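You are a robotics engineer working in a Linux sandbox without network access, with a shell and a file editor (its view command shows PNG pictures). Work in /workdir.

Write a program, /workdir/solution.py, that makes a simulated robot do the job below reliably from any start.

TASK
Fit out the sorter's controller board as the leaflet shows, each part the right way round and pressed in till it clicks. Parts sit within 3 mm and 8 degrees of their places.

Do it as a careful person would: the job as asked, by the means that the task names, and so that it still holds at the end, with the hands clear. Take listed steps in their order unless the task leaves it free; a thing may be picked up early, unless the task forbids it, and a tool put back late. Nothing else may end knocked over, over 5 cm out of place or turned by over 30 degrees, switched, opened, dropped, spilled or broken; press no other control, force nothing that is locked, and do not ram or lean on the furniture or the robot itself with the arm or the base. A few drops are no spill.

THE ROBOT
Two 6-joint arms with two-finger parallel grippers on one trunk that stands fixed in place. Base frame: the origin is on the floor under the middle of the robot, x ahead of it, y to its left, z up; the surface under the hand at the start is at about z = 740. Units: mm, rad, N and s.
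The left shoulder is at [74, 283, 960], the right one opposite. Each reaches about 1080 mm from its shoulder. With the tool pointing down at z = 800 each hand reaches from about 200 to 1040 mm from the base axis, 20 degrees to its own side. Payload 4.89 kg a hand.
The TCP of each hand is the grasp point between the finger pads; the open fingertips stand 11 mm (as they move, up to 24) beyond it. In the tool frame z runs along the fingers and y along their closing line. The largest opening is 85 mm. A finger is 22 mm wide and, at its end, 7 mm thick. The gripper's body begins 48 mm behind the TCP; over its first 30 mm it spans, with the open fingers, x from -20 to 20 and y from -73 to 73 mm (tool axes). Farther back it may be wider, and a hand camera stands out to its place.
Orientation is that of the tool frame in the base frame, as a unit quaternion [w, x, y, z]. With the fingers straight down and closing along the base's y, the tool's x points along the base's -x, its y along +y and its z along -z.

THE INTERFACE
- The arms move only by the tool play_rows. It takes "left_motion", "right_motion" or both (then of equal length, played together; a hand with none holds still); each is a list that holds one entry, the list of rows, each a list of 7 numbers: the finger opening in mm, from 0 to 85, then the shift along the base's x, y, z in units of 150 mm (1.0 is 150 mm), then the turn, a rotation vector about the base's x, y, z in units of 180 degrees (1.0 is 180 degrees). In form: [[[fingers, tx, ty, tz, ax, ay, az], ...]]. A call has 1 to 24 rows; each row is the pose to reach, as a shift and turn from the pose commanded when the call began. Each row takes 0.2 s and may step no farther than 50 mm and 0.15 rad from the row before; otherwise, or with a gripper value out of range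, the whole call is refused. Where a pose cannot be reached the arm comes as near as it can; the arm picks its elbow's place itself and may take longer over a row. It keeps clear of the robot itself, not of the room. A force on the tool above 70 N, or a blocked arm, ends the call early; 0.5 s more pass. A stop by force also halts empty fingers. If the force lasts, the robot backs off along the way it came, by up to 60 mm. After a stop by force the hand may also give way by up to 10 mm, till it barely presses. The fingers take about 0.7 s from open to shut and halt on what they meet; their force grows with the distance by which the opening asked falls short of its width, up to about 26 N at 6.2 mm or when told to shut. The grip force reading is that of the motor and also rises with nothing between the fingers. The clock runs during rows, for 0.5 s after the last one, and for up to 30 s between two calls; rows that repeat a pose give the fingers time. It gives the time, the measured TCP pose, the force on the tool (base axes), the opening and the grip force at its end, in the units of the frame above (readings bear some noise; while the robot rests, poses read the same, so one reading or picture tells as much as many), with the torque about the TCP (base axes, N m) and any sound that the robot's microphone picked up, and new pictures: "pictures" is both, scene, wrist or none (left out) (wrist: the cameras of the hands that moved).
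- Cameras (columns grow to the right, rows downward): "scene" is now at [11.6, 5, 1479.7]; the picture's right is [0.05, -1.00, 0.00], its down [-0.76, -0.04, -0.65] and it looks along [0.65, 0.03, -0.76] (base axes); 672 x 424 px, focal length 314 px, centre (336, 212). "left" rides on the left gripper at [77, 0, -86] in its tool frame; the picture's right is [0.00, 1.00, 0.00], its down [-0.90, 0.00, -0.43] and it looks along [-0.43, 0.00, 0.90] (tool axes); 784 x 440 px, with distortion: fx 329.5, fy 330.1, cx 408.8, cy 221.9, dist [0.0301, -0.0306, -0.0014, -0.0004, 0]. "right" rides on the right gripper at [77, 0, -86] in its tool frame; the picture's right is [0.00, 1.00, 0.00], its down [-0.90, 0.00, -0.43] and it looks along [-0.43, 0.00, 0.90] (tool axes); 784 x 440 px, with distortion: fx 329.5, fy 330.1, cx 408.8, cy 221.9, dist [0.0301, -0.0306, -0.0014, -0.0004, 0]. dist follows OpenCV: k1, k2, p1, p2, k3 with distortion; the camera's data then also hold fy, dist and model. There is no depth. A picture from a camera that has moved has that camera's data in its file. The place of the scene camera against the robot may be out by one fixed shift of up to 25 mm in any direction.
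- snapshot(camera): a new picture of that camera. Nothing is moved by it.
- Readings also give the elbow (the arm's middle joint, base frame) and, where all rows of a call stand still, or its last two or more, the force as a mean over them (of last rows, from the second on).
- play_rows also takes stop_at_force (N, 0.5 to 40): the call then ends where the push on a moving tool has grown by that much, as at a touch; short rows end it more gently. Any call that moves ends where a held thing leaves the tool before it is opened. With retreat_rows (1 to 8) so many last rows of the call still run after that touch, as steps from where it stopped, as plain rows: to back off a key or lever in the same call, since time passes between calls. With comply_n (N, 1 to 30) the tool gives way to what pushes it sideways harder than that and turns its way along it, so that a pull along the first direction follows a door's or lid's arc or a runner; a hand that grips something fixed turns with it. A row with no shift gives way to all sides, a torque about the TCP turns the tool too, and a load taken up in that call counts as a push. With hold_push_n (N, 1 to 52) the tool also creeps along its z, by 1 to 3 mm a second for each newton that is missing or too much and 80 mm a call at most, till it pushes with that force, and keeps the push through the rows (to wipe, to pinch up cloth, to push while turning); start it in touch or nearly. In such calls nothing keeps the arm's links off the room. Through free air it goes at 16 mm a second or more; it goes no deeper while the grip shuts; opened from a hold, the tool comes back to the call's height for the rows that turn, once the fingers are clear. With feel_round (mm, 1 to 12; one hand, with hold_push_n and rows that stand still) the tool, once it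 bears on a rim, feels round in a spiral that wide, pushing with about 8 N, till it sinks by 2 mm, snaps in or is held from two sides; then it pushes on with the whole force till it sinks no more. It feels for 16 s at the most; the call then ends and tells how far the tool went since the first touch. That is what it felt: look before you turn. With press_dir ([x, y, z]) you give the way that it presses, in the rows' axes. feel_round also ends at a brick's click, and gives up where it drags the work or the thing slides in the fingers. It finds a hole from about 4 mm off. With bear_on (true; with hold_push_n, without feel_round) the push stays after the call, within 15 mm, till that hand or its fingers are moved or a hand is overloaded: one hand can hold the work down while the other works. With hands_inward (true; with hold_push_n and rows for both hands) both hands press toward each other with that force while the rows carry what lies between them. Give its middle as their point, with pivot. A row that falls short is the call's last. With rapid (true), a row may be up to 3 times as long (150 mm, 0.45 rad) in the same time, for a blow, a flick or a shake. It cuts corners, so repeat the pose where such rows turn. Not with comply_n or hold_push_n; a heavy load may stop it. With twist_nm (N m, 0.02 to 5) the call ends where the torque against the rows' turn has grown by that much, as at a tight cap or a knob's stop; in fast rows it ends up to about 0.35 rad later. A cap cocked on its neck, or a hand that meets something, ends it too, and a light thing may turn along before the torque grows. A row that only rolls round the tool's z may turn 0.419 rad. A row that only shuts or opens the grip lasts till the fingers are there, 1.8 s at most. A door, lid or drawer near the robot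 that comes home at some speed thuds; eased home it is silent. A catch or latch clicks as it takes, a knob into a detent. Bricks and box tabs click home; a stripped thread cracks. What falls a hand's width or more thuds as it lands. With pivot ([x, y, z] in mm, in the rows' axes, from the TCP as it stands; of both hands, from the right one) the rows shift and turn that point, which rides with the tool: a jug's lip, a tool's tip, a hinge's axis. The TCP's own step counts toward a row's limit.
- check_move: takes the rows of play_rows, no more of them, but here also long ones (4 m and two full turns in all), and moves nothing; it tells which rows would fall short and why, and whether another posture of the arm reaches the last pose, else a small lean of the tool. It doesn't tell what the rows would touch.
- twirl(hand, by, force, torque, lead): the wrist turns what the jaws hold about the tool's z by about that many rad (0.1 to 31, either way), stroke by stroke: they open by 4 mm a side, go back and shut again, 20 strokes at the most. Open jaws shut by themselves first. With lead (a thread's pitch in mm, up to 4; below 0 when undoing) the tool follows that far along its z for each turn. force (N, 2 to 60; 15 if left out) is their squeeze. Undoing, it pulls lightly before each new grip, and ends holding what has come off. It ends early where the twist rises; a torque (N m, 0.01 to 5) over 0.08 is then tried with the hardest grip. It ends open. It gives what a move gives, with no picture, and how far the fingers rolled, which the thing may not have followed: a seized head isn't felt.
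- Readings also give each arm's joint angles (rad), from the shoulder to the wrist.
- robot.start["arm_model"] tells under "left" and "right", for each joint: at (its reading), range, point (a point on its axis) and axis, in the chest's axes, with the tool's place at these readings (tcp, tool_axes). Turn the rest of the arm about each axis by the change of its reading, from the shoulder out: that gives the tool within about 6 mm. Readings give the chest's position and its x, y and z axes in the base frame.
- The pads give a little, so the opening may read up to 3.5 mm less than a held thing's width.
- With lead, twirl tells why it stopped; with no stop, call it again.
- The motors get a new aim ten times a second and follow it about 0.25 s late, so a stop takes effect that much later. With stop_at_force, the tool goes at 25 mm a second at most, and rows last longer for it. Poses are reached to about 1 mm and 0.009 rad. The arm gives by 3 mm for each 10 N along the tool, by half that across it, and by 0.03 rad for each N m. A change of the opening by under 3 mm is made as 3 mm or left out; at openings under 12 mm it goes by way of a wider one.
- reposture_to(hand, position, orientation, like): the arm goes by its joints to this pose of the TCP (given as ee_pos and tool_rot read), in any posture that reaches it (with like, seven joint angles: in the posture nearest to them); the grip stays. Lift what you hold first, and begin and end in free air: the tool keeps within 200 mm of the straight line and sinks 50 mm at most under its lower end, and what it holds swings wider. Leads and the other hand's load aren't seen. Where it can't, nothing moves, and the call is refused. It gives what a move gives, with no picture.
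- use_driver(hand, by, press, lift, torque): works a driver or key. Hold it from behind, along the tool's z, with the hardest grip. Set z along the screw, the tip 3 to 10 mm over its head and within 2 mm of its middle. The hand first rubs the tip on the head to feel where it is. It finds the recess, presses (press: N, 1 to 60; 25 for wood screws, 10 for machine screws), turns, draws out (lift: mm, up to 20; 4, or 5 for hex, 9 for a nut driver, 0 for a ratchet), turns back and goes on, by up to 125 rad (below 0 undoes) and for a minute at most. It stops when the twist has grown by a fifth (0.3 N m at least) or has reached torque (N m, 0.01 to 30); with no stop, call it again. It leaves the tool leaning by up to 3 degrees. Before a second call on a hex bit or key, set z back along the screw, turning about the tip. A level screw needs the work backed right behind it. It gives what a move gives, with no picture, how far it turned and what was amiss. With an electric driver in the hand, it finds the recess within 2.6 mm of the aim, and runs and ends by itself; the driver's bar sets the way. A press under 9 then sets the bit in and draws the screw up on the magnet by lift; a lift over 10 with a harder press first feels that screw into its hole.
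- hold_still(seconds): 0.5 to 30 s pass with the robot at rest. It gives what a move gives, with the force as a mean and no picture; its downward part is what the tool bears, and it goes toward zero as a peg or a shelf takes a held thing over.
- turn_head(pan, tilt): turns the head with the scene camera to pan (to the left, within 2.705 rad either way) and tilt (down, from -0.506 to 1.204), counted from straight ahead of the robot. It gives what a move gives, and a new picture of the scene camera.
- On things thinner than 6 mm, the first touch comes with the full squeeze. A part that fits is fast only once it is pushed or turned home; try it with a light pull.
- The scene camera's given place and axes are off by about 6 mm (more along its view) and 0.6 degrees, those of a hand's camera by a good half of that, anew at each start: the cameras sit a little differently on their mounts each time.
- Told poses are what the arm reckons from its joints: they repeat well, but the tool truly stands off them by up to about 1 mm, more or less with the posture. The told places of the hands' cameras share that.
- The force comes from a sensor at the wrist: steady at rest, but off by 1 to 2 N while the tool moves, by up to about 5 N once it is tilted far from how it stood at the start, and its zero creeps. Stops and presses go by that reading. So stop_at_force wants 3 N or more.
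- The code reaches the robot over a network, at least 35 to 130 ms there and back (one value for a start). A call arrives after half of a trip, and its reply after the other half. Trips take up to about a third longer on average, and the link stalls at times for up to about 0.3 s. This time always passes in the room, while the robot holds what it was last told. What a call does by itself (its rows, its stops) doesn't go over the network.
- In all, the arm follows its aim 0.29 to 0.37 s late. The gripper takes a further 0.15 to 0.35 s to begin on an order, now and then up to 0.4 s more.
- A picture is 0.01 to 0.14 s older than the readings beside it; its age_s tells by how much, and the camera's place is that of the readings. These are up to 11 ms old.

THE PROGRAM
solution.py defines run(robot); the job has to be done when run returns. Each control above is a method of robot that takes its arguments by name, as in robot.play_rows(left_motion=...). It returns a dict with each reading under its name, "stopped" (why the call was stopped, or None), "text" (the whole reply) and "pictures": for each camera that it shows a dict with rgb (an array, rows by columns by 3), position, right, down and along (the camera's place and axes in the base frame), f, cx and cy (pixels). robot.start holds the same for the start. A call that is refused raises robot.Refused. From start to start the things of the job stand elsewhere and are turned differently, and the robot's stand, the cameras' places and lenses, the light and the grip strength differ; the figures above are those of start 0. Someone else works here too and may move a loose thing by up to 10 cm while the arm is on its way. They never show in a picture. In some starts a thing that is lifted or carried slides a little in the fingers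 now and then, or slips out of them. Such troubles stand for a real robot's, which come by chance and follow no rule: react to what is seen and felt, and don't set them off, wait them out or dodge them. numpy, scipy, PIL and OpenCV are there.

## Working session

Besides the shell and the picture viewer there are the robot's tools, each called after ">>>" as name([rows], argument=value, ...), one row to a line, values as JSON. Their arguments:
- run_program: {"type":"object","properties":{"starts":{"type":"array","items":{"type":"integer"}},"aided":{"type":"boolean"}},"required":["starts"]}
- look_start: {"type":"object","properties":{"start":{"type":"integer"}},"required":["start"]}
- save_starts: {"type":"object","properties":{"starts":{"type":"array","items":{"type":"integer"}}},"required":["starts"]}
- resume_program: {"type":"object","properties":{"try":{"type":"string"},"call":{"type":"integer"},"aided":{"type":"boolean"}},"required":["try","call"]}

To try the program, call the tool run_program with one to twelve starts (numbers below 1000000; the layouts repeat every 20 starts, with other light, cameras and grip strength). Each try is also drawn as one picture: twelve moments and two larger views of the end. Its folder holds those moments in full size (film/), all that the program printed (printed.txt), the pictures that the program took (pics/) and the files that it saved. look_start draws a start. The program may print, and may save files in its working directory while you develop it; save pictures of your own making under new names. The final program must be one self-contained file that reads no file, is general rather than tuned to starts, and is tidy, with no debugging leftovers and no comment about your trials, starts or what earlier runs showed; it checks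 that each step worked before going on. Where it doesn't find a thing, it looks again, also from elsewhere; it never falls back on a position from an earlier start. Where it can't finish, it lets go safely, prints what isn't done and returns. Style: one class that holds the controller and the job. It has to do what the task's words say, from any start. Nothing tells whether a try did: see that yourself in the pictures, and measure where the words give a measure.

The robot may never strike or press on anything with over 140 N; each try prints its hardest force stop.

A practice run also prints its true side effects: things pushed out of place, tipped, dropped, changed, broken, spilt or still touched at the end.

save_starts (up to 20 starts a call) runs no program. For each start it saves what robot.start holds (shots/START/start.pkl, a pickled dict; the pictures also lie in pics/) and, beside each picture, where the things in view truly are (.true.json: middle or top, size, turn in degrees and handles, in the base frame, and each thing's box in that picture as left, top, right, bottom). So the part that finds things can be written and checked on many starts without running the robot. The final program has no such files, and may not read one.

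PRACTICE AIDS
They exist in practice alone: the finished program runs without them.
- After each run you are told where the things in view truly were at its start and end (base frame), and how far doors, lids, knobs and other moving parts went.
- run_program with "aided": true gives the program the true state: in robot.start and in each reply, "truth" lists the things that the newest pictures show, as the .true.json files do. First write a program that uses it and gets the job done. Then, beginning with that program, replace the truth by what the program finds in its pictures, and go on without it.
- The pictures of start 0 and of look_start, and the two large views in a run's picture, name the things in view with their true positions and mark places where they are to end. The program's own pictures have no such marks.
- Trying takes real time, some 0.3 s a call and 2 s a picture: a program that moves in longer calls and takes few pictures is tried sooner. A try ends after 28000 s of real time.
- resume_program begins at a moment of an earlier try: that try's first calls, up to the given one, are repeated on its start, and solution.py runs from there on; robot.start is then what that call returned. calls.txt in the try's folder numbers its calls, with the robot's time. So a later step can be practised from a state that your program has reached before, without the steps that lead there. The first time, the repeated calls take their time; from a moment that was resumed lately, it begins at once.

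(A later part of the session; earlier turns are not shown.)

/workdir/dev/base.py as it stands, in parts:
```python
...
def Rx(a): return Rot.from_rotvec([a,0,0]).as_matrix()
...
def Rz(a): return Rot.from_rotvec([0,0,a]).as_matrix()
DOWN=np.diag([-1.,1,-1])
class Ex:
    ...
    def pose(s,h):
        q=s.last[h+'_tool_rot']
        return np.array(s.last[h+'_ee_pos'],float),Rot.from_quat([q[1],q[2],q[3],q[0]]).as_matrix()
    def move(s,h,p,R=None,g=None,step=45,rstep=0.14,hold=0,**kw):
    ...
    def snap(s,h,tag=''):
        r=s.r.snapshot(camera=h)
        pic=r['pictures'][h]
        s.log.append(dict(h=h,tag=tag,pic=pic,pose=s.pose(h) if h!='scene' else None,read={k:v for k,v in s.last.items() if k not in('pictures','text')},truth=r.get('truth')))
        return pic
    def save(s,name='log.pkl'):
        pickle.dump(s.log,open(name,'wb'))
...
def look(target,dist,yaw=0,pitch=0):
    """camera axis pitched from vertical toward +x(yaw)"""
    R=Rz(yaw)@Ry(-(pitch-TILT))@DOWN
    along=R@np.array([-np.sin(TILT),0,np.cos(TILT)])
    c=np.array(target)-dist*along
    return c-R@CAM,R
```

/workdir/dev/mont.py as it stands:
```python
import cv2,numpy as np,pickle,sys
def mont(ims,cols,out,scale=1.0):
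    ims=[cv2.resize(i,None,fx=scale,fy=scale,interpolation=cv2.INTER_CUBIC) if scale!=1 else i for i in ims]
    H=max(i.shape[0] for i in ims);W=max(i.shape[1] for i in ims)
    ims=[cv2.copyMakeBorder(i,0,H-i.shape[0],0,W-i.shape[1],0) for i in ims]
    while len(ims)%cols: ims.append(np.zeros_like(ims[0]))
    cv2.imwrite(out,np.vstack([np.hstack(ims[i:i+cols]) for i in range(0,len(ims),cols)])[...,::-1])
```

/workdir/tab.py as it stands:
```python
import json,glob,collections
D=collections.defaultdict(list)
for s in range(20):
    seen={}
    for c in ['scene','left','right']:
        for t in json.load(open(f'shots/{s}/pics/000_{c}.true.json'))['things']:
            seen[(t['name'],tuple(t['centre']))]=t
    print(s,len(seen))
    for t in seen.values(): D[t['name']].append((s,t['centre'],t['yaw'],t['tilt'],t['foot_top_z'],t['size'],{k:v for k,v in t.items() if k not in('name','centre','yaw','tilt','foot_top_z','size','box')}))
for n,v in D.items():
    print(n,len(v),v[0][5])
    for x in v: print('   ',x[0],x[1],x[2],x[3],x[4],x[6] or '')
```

View /workdir/pics/a.png

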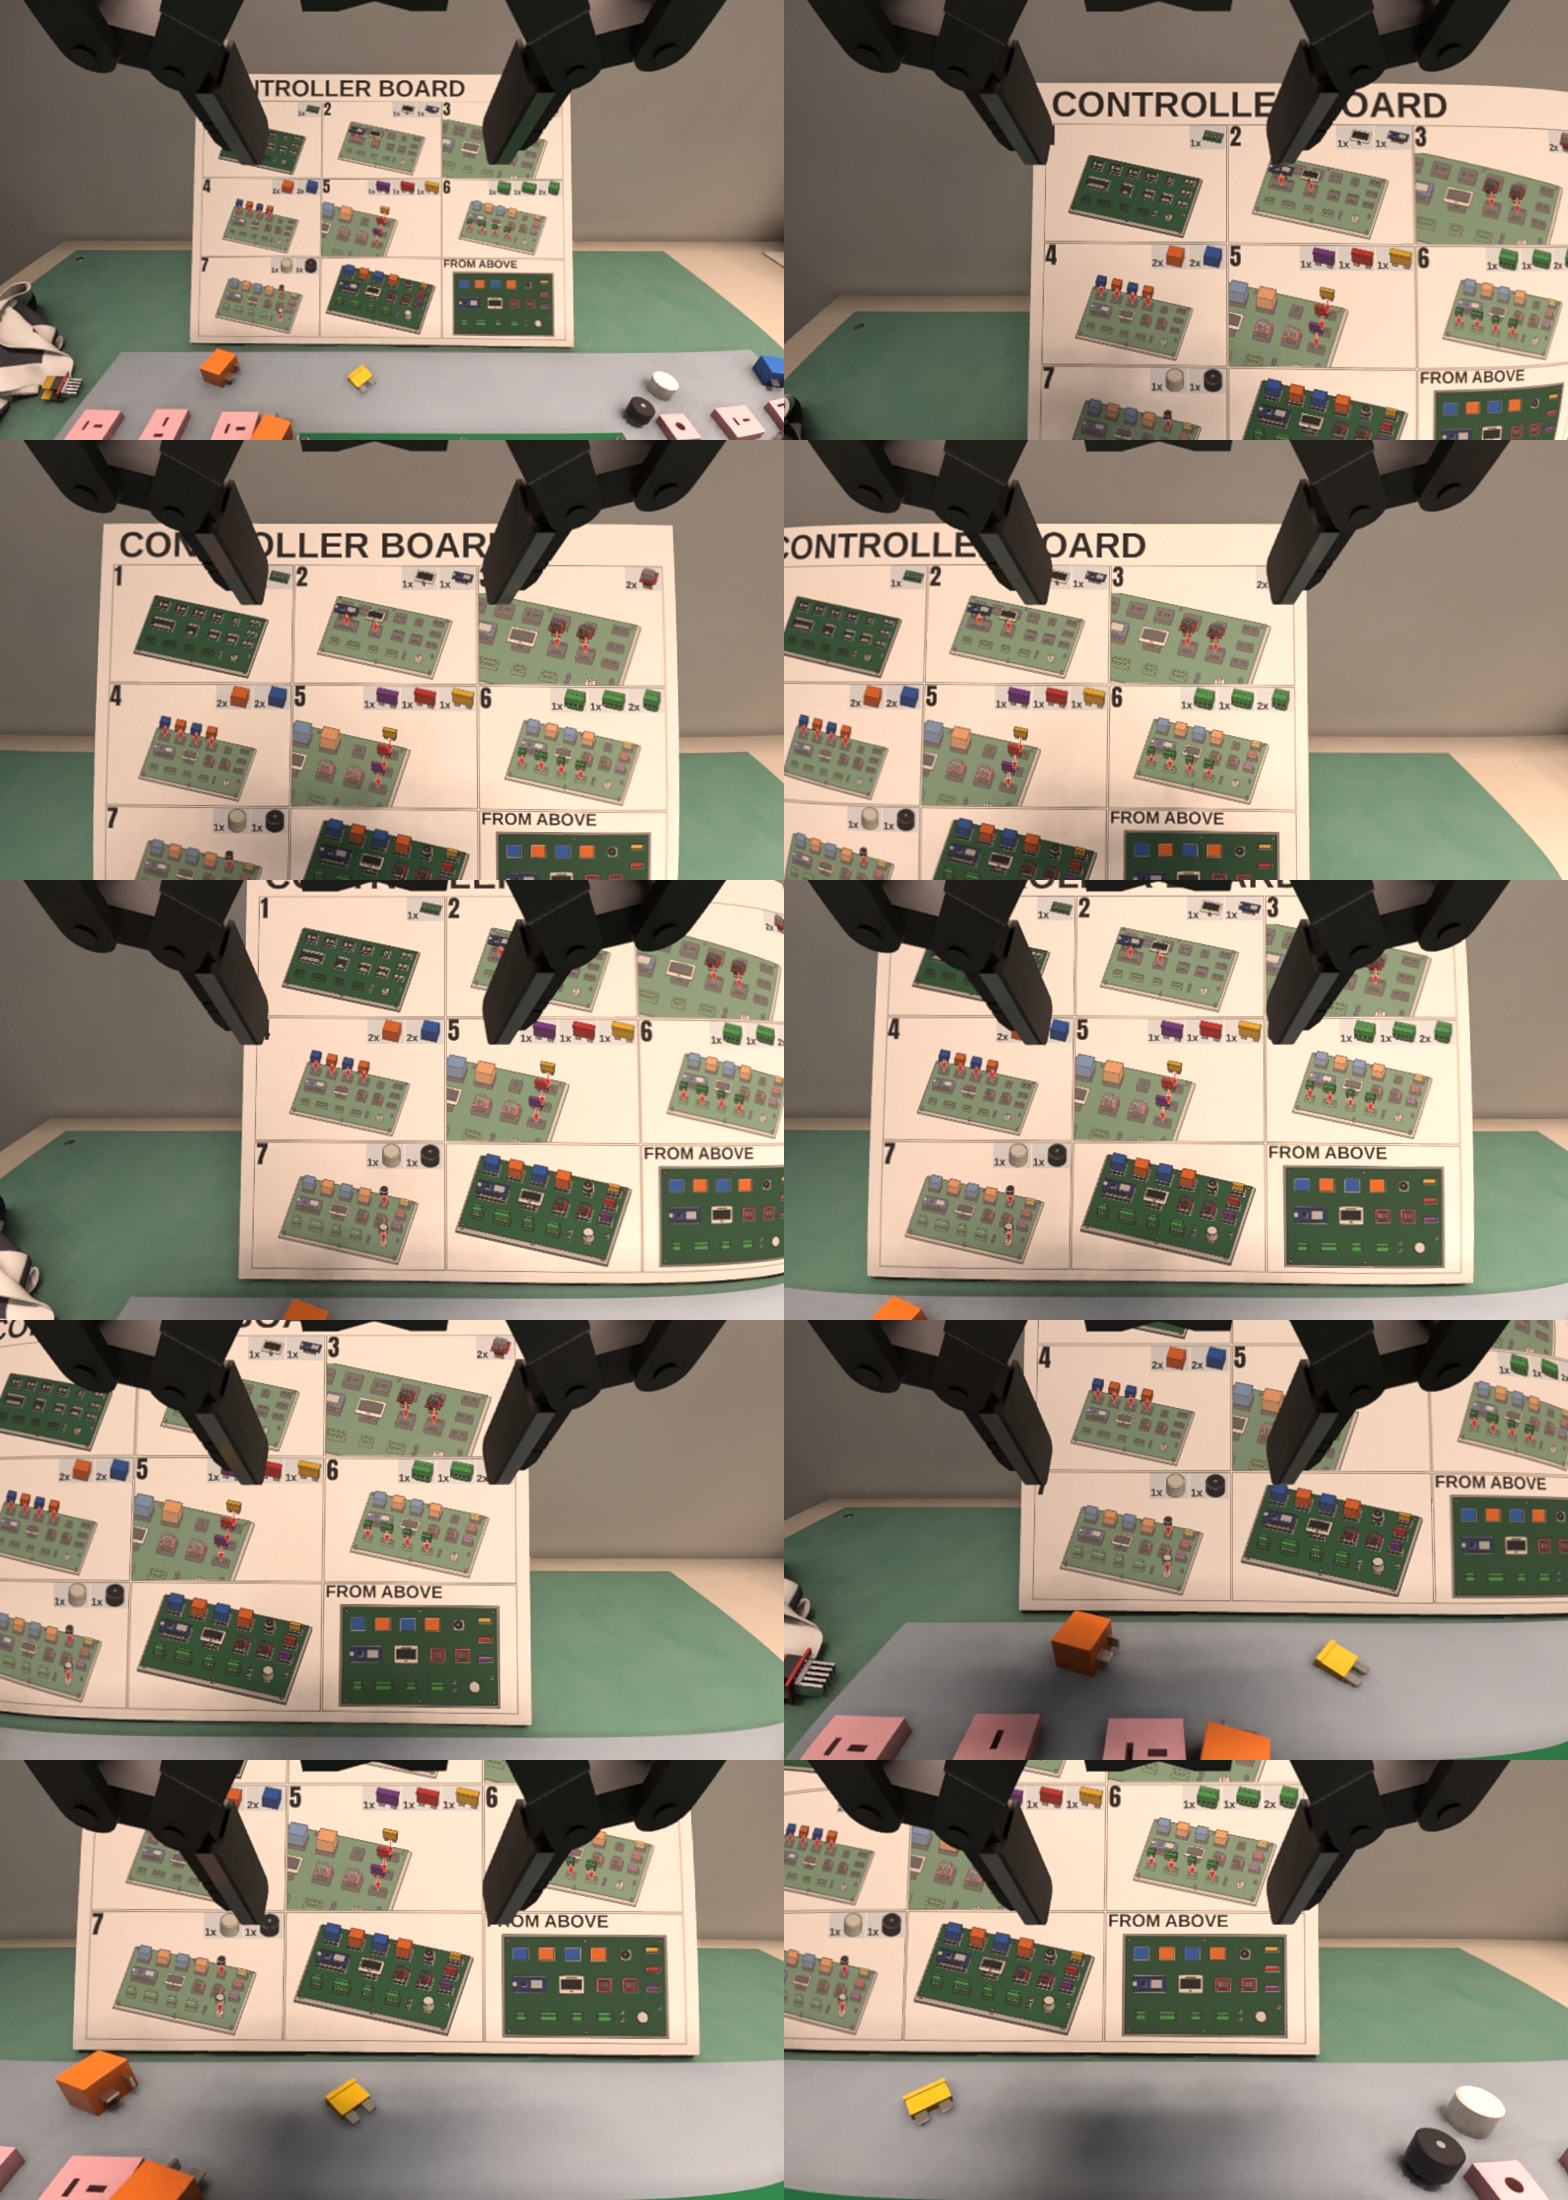

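View /workdir/pics/b.png

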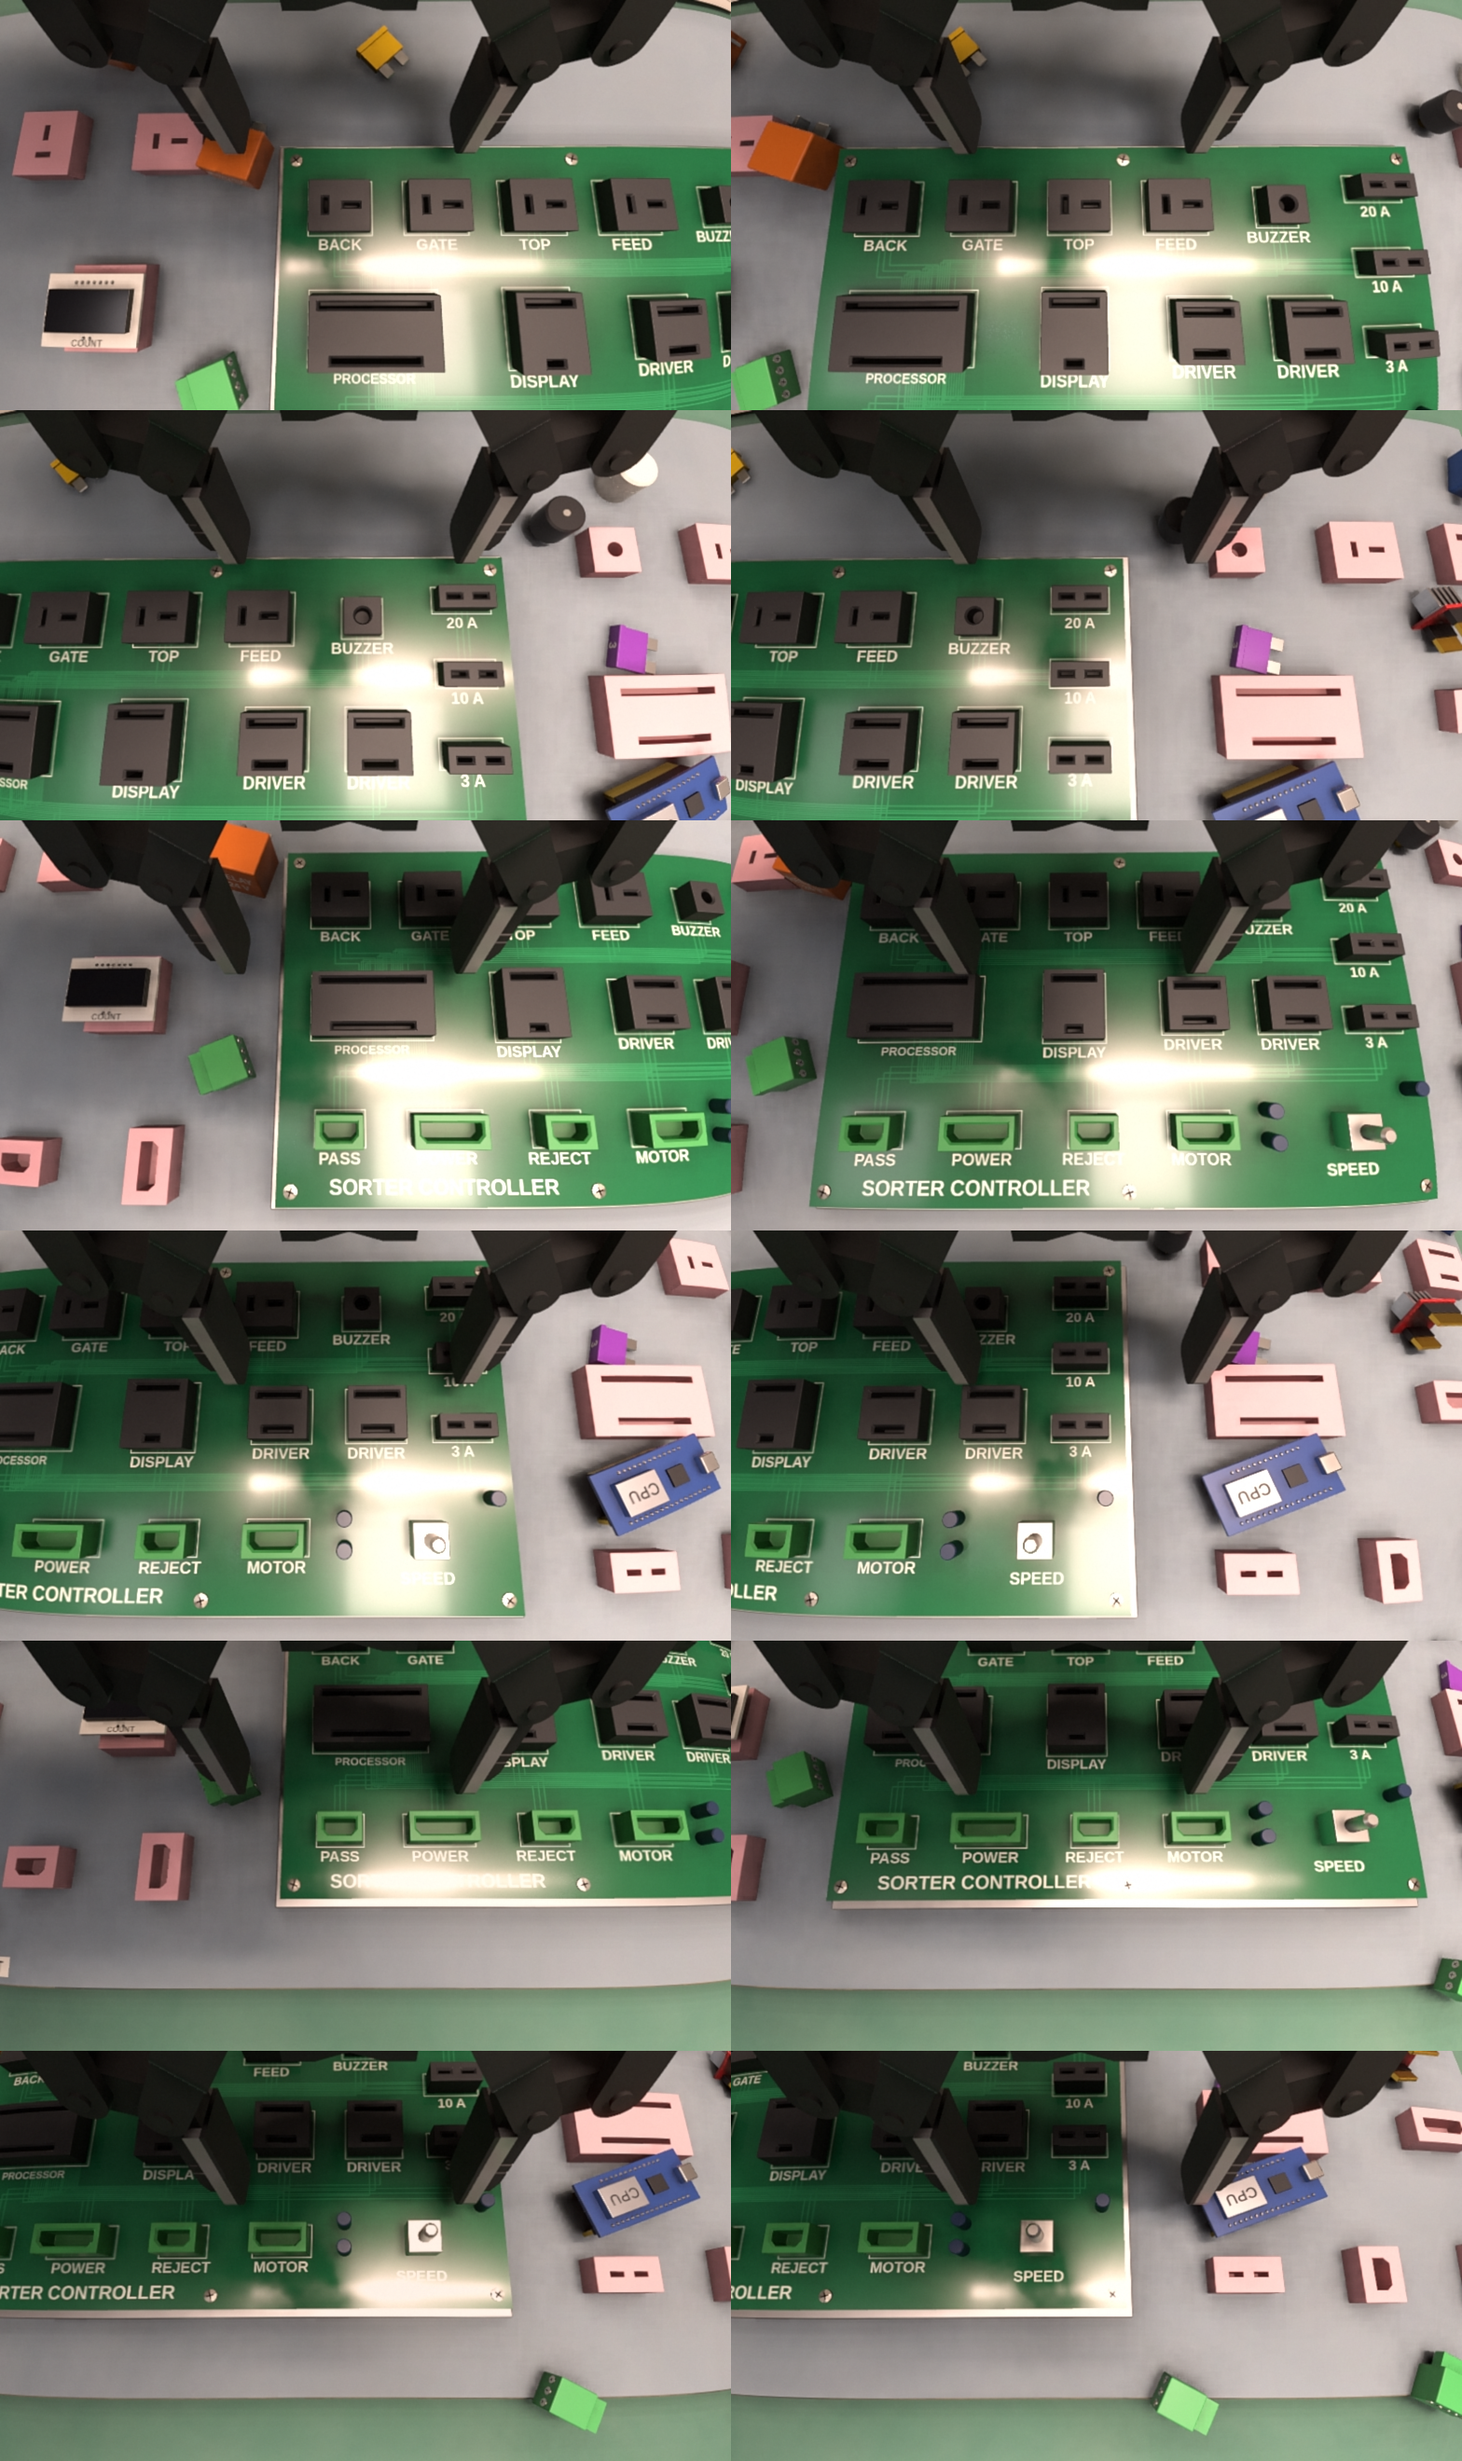

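```bash
cd /workdir
cat >> dev/base.py <<'E'
def both(s,goals,step=45,rstep=0.14,hold=0,**kw):
    n=1;D={}
    for h,(p,R) in goals.items():
        p0,R0=s.cmd[h]; rv=Rot.from_matrix(R@R0.T).as_rotvec(); D[h]=(np.array(p)-p0,rv)
        n=max(n,int(np.ceil(max(np.linalg.norm(D[h][0])/step,np.linalg.norm(rv)/rstep))))
    fr=[(i+1)/n for i in range(n)]+[1.]*hold; f0=0
    while fr:
        ch,fr=fr[:24],fr[24:]
        a={h+'_motion':[[[float(s.grip[h])]+list(dp*(f-f0)/150)+list(rv*(f-f0)/np.pi) for f in ch]] for h,(dp,rv) in D.items()}
        s.last=s.r.play_rows(**a,**kw); f0=ch[-1]
        if s.last['stopped']: print('STOP',s.last['stopped']); break
    for h,(p,R) in goals.items(): s.cmd[h]=(np.array(p,float),R) if not s.last['stopped'] else s.pose(h)
Ex.both=both
def yawof(R): return np.arctan2(-R[1,0],-R[0,0])
def turn_to(s,h,p,yaw,**kw):
    y0=yawof(s.cmd[h][1]); p0=s.cmd[h][0]
    if abs(yaw-y0)>2.5: s.move(h,(p0+np.array(p))/2,Rz((yaw+y0)/2)@DOWN)
    s.move(h,p,Rz(yaw)@DOWN,**kw)
Ex.turn_to=turn_to
def brief(r,h): return {k[len(h)+1:]:v for k,v in r.items() if k.startswith(h) and k[len(h)+1:] in('ee_pos','ft_force','width','grip_force','torque','mean force')}
E
cat > dev/ex2.py <<'E'
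def run(robot):
    e=Ex(robot); d=np.radians; t0=time.time()
    home={'left':[480,330,950],'right':[480,-300,950]}
    e.both({h:(home[h],DOWN) for h in home})
    # touch test
    for h,y in(('left',200),('right',-100)):
        for g in (0,30):
            e.move(h,[420,y,772],g=g,hold=3); print('pre',brief(e.last,h))
            e.move(h,[420,y,755],step=1,stop_at_force=4); print('touch',g,brief(e.last,h))
            print(e.last['text'] if g==0 and h=='left' else '')
            r=robot.hold_still(seconds=0.5); e.last=r; print('rest',brief(r,h))
            e.move(h,[420,y,800])
        e.move(h,home[h],g=85)
    print('t',time.time()-t0)
    for h in('left','right'):
        for tgt,dist,yaw,pitch in [([645,60,760],260,0,25),([645,110,760],170,-80,35),([645,10,760],170,80,35),([645,60,760],200,40,10),([645,60,760],200,-40,50),([645,110,760],150,0,45),([645,0,760],150,0,45),([640,60,760],170,0,-10)]:
            p,R=look(tgt,dist,d(yaw),d(pitch))
            e.move(h,p,R,hold=2); e.snap(h,'board'); print(h,np.round(p,1),e.last[h+'_ee_pos'])
        e.move(h,home[h],DOWN)
    print('t',time.time()-t0)
    e.save()
    parts=[('left','relay',547,346,166-180,749.5,40),('left','fuse',780,142,133-180,749,34),('left','display',655,265,0,761,45),('left','plugm',621,218,22,749.5,30),
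           ('right','driver',697,-221,95,749.5,38),('right','cpu',617,-131,20,759.5,38),('right','plugl',530,-216,64,749.5,38),('right','buzzer',743,-97,50,760,30),('right','knob',769,-138,0,756,34)]
    for h,name,x,y,cl,tip,g in parts:
        o='right' if h=='left' else 'left'; sg=1 if h=='left' else -1
        yaw=d((cl-90+90)%180-90)
        e.turn_to(h,[x,y,860],yaw,g=g,hold=1); e.snap(h,name+'_above')
        e.move(h,[x,y,800]); e.move(h,[x,y,tip+24.3],step=5,stop_at_force=6)
        e.move(h,e.cmd[h][0],g=0,hold=3); print(name,'grip',brief(e.last,h))
        e.move(h,[x,y,880]); print('lift',brief(e.last,h))
        C=np.array([480,0,930.])
        RA=Rx(-sg*d(55))@DOWN
        RB=Rx(sg*d(55))@Rz(-sg*d(90))@DOWN
        pB=C-RB@np.array([66,0,-5.])
        e.move(h,C-RA@np.array([0,0,22.])+[0,sg*60,30],RA)
        e.move(o,pB+[0,-sg*60,0],RB)
        e.both({h:(C-RA@np.array([0,0,22.]),RA),o:(pB,RB)},hold=1)
        e.snap(h,name+'_own')
        for roll in(-135,-90,-45,0,45,90,135):
            e.move(h,e.cmd[h][0],RA@Rz(d(roll)),rstep=0.4,hold=1); e.snap(o,name+'_%d'%roll)
        e.move(h,e.cmd[h][0],RA,rstep=0.4)
        e.move(o,home[o],DOWN)
        e.move(h,[x,y,880],Rz(yaw)@DOWN)
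        e.move(h,[x,y,800]); e.move(h,[x,y,tip+24.6],step=5,stop_at_force=6)
        e.move(h,e.cmd[h][0],g=g,hold=3); e.move(h,[x,y,880]); e.turn_to(h,home[h],0,g=85)
        e.save(); print('t',time.time()-t0)
E
cat dev/base.py dev/ex2.py > solution.py
```

```text
(no output)
```

>>> run_program(starts=[0])

```text
start 0: the program ran to its end; ended at 473 s after 341 calls; force stops 0; side effects: none; picture: runs/004_start0/film.png
truly, at the start (base frame, mm): blue relay middle [547.0, 346.0, 758.0], turned 166.0 degrees; orange relay middle [786.0, 277.0, 758.0], turned 162.0 degrees; blue relay middle [772.0, -264.0, 758.0], turned 72.0 degrees; orange relay middle [726.0, 211.0, 758.0], turned -107.0 degrees; yellow fuse middle [780.0, 142.0, 750.0], turned 133.0 degrees; red fuse middle [535.0, -262.0, 750.0], turned -121.0 degrees; purple fuse middle [683.0, -133.0, 750.0], turned 165.0 degrees; red driver board middle [768.0, 426.0, 752.0], turned -169.0 degrees; red driver board middle [697.0, -221.0, 758.0], turned 95.0 degrees; processor board middle [617.0, -131.0, 757.0], turned 110.0 degrees; display board middle [655.0, 265.0, 759.0], turned -90.0 degrees; short terminal plug middle [540.0, 398.0, 754.0], turned -60.0 degrees; long terminal plug middle [530.0, -216.0, 754.0], turned -116.0 degrees; short terminal plug middle [525.0, -94.0, 754.0], turned 152.0 degrees; medium terminal plug middle [621.0, 218.0, 754.0], turned 22.0 degrees; black buzzer middle [743.0, -97.0, 758.0], turned 5.0 degrees
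truly, at the end (base frame, mm): blue relay middle [547.0, 346.0, 758.0], turned 166.0 degrees; orange relay middle [786.0, 277.0, 758.0], turned 162.0 degrees; blue relay middle [772.0, -264.0, 758.0], turned 72.0 degrees; orange relay middle [726.0, 211.0, 758.0], turned -107.0 degrees; yellow fuse middle [780.0, 142.0, 750.0], turned 133.0 degrees; red fuse middle [535.0, -262.0, 750.0], turned -120.0 degrees; purple fuse middle [683.0, -133.0, 750.0], turned 166.0 degrees; red driver board middle [698.0, -221.0, 758.0], turned 95.0 degrees; processor board middle [617.0, -131.0, 757.0], turned 110.0 degrees; display board middle [655.0, 265.0, 760.0], turned -90.0 degrees; short terminal plug middle [540.0, 398.0, 754.0], turned -60.0 degrees; long terminal plug middle [530.0, -216.0, 754.0], turned -116.0 degrees; short terminal plug middle [525.0, -94.0, 754.0], turned 152.0 degrees; medium terminal plug middle [620.0, 218.0, 754.0], turned 22.0 degrees; black buzzer middle [743.0, -97.0, 758.0], turned 5.0 degrees; white knob middle [769.0, -138.0, 756.0], turned 173.0 degrees
grip_force': 25.2}
lift {'ee_pos': [779.1, 141.9, 879.6], 'ft_force': [0.8, 0.0, 0.1], 'torque': [0.01, 0.16, -0.02], 'width': 20.0, 'grip_force': 25.5}
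t 295.09355998039246
display grip {'ee_pos': [654.6, 264.6, 784.9], 'ft_force': [1.9, 0.4, 0.9], 'mean force': [1.54, 0.31, 0.73], 'torque': [-0.04, 0.06, 0.01], 'width': 28.8, 'grip_force': 25.6}
lift {'ee_pos': [654.0, 264.8, 879.8], 'ft_force': [0.8, 0.1, 0.0], 'torque': [-0.01, 0.18, 0.01], 'width': 28.8, 'grip_force': 25.8}
t 369.336975812912
plugm grip {'ee_pos': [620.6, 217.5, 773.3], 'ft_force': [0.4, 0.8, 0.2], 'mean force': [0.56, 0.76, 0.64], 'torque': [-0.1, 0.11, -0.02], 'width': 20.4, 'grip_force': 25.9}
lift {'ee_pos': [619.7, 217.4, 879.9], 'ft_force': [1.0, 0.6, -0.1], 'torque': [-0.07, 0.17, -0.02], 'width': 20.4, 'grip_force': 25.5}
t 447.72164845466614
driver grip {'ee_pos': [696.8, -220.2, 772.8], 'ft_force': [-0.2, 0.0, 0.2], 'mean force': [-0.27, -0.16, 0.09], 'torque': [0.0, -0.01, 0.0], 'width': 22.0, 'grip_force': 25.5}
lift {'ee_pos': [696.6, -220.4, 879.1], 'ft_force': [-0.1, -0.5, -1.0], 'torque': [0.08, -0.02, -0.01], 'width': 22.0, 'grip_force': 25.9}
t 536.260354757309
cpu grip {'ee_pos': [616.9, -130.5, 783.0], 'ft_force': [-0.2, -0.9, 0.8], 'mean force': [-0.1, -0.86, 0.64], 'torque': [0.12, -0.03, 0.0], 'width': 26.0, 'grip_force': 26.3}
lift {'ee_pos': [616.9, -130.6, 879.1], 'ft_force': [-0.2, -0.4, -0.5], 'torque': [0.05, -0.04, -0.02], 'width': 26.0, 'grip_force': 25.9}
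t 617.8002862930298
plugl grip {'ee_pos': [530.0, -215.5, 772.9], 'ft_force': [0.6, -0.1, 0.0], 'mean force': [0.52, -0.27, 0.26], 'torque': [0.01, 0.1, 0.03], 'width': 25.2, 'grip_force': 25.5}
lift {'ee_pos': [529.3, -215.7, 879.3], 'ft_force': [0.2, -0.2, -0.5], 'torque': [0.0, 0.02, -0.01], 'width': 25.2, 'grip_force': 26.2}
t 692.5299277305603
buzzer grip {'ee_pos': [742.4, -96.7, 784.0], 'ft_force': [0.4, 0.2, 0.8], 'mean force': [0.24, 0.54, 0.85], 'torque': [-0.03, 0.06, 0.0], 'width': 17.2, 'grip_force': 25.9}
lift {'ee_pos': [742.6, -96.7, 879.2], 'ft_force': [-0.3, -0.2, -0.3], 'torque': [0.03, -0.06, -0.02], 'width': 17.2, 'grip_force': 25.6}
t 768.0405623912811
knob grip {'ee_pos': [768.8, -137.5, 779.8], 'ft_force': [0.2, -0.1, 0.3], 'mean force': [-0.38, -0.14, 0.43], 'torque': [-0.01, 0.04, -0.01], 'width': 20.0, 'grip_force': 25.6}
lift {'ee_pos': [768.9, -137.8, 879.0], 'ft_force': [0.0, -0.1, 0.4], 'torque': [0.02, 0.02, -0.01], 'width': 20.0, 'grip_force': 25.4}
t 869.4829397201538
```

```bash
cd /workdir; head -c 4200 runs/004_start0/printed.txt; cd dev; python -c "
from mont import *
L=pickle.load(open('../runs/004_start0/log.pkl','rb'))
T={l['tag']:l for l in L}
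mont([T[t]['pic']['rgb'][::-1,::-1].copy() for t in ['relay_above','relay_own','relay_0','relay_90']],2,'../pics/a.png')
"
```

```text
pre {'ee_pos': [419.9, 200.3, 771.9], 'ft_force': [0.3, 0.8, 0.7], 'mean force': [0.46, 0.02, 0.36], 'torque': [-0.1, 0.07, 0.01], 'width': 0.0, 'grip_force': 18.7}
STOP stopped in row 10 (left hand): the force on the tool changed by as much as was asked; the commanded pose now lies on the row's line, as far along as the tool got
touch 0 {'ee_pos': [419.9, 200.1, 763.8], 'ft_force': [0.2, 0.1, 0.4], 'torque': [-0.01, 0.03, 0.0], 'width': 0.0, 'grip_force': 18.6}
clock: 7.2
left_ee_pos: [419.9, 200.1, 763.8]
left_tool_rot: [-0.001, -0.001, 1.0, -0.001]
left_ft_force: [0.2, 0.1, 0.4]
left_torque: [-0.01, 0.03, 0.0]
left_width: 0.0
left_grip_force: 18.6
left_joint angles: [0.223, 0.328, 0.0, 2.384, 2.712, 1.567, 0.225]
left_elbow: [192.0, 382.9, 1362.0]
right_ee_pos: [480.0, -299.5, 950.2]
right_tool_rot: [0.0, 0.0, 1.0, 0.0]
right_ft_force: [0.4, -0.3, -0.1]
right_torque: [0.04, 0.03, 0.0]
right_width: 85.2
right_grip_force: 0.0
right_joint angles: [-0.031, -0.061, 0.0, 2.143, 2.082, 1.571, -0.033]
right_elbow: [34.2, -412.1, 1384.1]
left joints allow a turn about the tool's z of: [3.142, -2.793]
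chest position: [0.1, -0.1, 960.0]
chest axes: [[1.0, 0.0, 0.0], [0.0, 1.0, 0.0], [0.0, 0.0, 1.0]]
head pan, tilt: [0.051, 0.86]
stopped in row 10 (left hand): the force on the tool changed by as much as was asked; the commanded pose now lies on the row's line, as far along as the tool got
rest {'ee_pos': [419.9, 200.1, 763.8], 'ft_force': [0.3, 0.1, 0.5], 'mean force': [0.29, 0.18, 0.52], 'torque': [0.0, 0.06, 0.0], 'width': 0.0, 'grip_force': 18.3}
pre {'ee_pos': [420.1, 200.3, 772.1], 'ft_force': [-0.3, -0.3, 0.5], 'mean force': [0.14, -0.21, 0.25], 'torque': [0.07, -0.02, 0.03], 'width': 30.0, 'grip_force': 0.0}
STOP stopped in row 11 (left hand): the force on the tool changed by as much as was asked; the commanded pose now lies on the row's line, as far along as the tool got
touch 30 {'ee_pos': [420.4, 199.8, 763.5], 'ft_force': [0.4, 0.0, 0.8], 'torque': [-0.01, 0.07, 0.01], 'width': 30.0, 'grip_force': 0.0}

rest {'ee_pos': [420.4, 199.8, 763.5], 'ft_force': [0.2, -0.2, 0.7], 'mean force': [0.21, -0.12, 0.83], 'torque': [0.03, 0.07, 0.02], 'width': 30.0, 'grip_force': 0.1}
pre {'ee_pos': [419.7, -99.9, 772.4], 'ft_force': [0.4, -0.8, 0.1], 'mean force': [0.53, -0.23, 0.07], 'torque': [0.11, 0.05, 0.0], 'width': 0.0, 'grip_force': 21.7}
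STOP stopped in row 12 (right hand): the force on the tool changed by as much as was asked; the commanded pose now lies on the row's line, as far along as the tool got
touch 0 {'ee_pos': [419.7, -99.8, 763.8], 'ft_force': [-0.2, 0.1, 0.7], 'torque': [-0.01, -0.08, 0.0], 'width': 0.0, 'grip_force': 20.9}

rest {'ee_pos': [419.7, -99.8, 763.8], 'ft_force': [0.1, -0.3, 0.1], 'mean force': [0.06, -0.37, 0.3], 'torque': [0.03, 0.0, 0.0], 'width': 0.0, 'grip_force': 21.6}
pre {'ee_pos': [420.3, -99.7, 772.3], 'ft_force': [0.0, -0.2, 0.4], 'mean force': [0.36, -0.12, 0.23], 'torque': [0.03, 0.0, -0.01], 'width': 30.0, 'grip_force': 0.0}
STOP stopped in row 11 (right hand): the force on the tool changed by as much as was asked; the commanded pose now lies on the row's line, as far along as the tool got
touch 30 {'ee_pos': [420.2, -99.6, 763.7], 'ft_force': [-0.1, -0.1, 0.5], 'torque': [0.01, -0.04, 0.01], 'width': 30.0, 'grip_force': 0.1}

rest {'ee_pos': [420.2, -99.6, 763.7], 'ft_force': [-0.1, 0.1, 0.3], 'mean force': [-0.19, -0.17, 0.29], 'torque': [-0.01, 0.0, 0.01], 'width': 30.0, 'grip_force': 0.0}
t 46.98375844955444
left [611.3  60.  908.9] [610.8, 59.8, 908.6]
left [643.7 117.3 827.1] [643.2, 117.9, 827.0]
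left [643.7   2.7 827.1] [643.3, 3.0, 827.0]
left [657.6  70.6 853.5] [657.1, 70.2, 853.1]
left [608.6  90.5 842.2] [607.8, 90.7, 842.3]
left [640.2 110.  810.6] [639.4, 109.8, 810.3]
left [640.2   0.  810.6] [639.8, -0.0, 810.7]
left [682.2  60.  812.7] [682.1, 60.2, 812.6]
right [611.3  60.  908.9] [611.3, 59.7, 908.7]
right [643.7 117.3 827.1] [643.6, 117.2, 827.0]
right [643.7   2.7 827.1] [643.9, 2.7, 827.3]
right [657.6  70.6 853.5] [657.4, 70.8, 853.1]
right [608.6  90.5 842.2] [609.2, 91.0, 842.4]
right [640.2 110.  810.6] [640.7, 109.8, 810.6]
right [640.2   0.  810.6] [640.4, -0.2
```

View /workdir/pics/a.png

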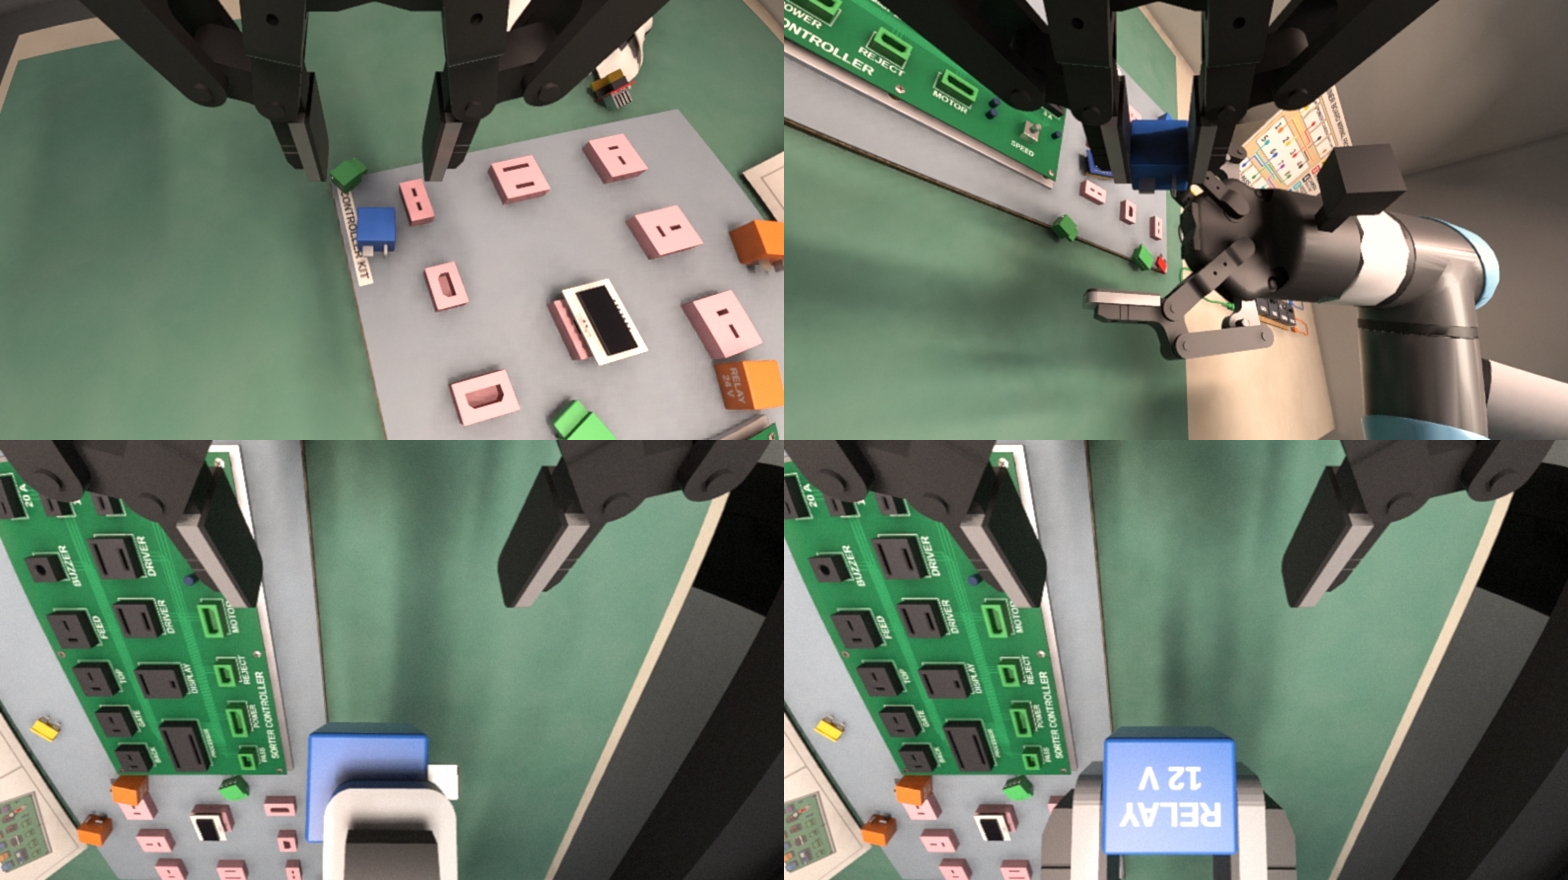

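```bash
cd /workdir; grep -n -B2 -A1 "relay grip\|fuse grip" runs/004_start0/printed.txt; cd dev; python -c "
from mont import *
L=pickle.load(open('../runs/004_start0/log.pkl','rb'))
T={l['tag']:l for l in L}
for k,names in enumerate([['relay','fuse','plugm','plugl','driver'],['display','cpu','buzzer','knob']]):
  ims=[]
  for n in names:
    for r in (-135,-90,-45,0,45,90,135):
        im=T['%s_%d'%(n,r)]['pic']['rgb'][::-1,::-1]
        ims.append(im[230:440,270:490].copy() if k==0 else cv2.resize(im[150:440,230:530],(220,212),interpolation=cv2.INTER_AREA))
  mont(ims,7,'../pics/%s.png'%'ab'[k])
"
```

```text
59-t 134.7419581413269
60-STOP stopped in row 6 (left hand): the force on the tool changed by as much as was asked; the commanded pose now lies on the row's line, as far along as the tool got
61:relay grip {'ee_pos': [546.7, 346.3, 780.7], 'ft_force': [1.4, -0.3, 1.7], 'mean force': [1.14, -0.3, 1.39], 'torque': [0.02, 0.18, -0.01], 'width': 24.0, 'grip_force': 26.1}
62-lift {'ee_pos': [546.8, 345.8, 879.8], 'ft_force': [0.5, 0.2, 0.0], 'torque': [-0.01, 0.1, -0.01], 'width': 24.0, 'grip_force': 25.7}
63-STOP stopped in row 6 (left hand): the force on the tool changed by as much as was asked; the commanded pose now lies on the row's line, as far along as the tool got
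64-t 215.78746676445007
65:fuse grip {'ee_pos': [779.2, 141.9, 773.1], 'ft_force': [1.0, 0.2, 1.1], 'mean force': [0.95, 0.22, 1.08], 'torque': [-0.01, 0.19, 0.01], 'width': 20.0, 'grip_force': 25.2}
66-lift {'ee_pos': [779.1, 141.9, 879.6], 'ft_force': [0.8, 0.0, 0.1], 'torque': [0.01, 0.16, -0.02], 'width': 20.0, 'grip_force': 25.5}
```

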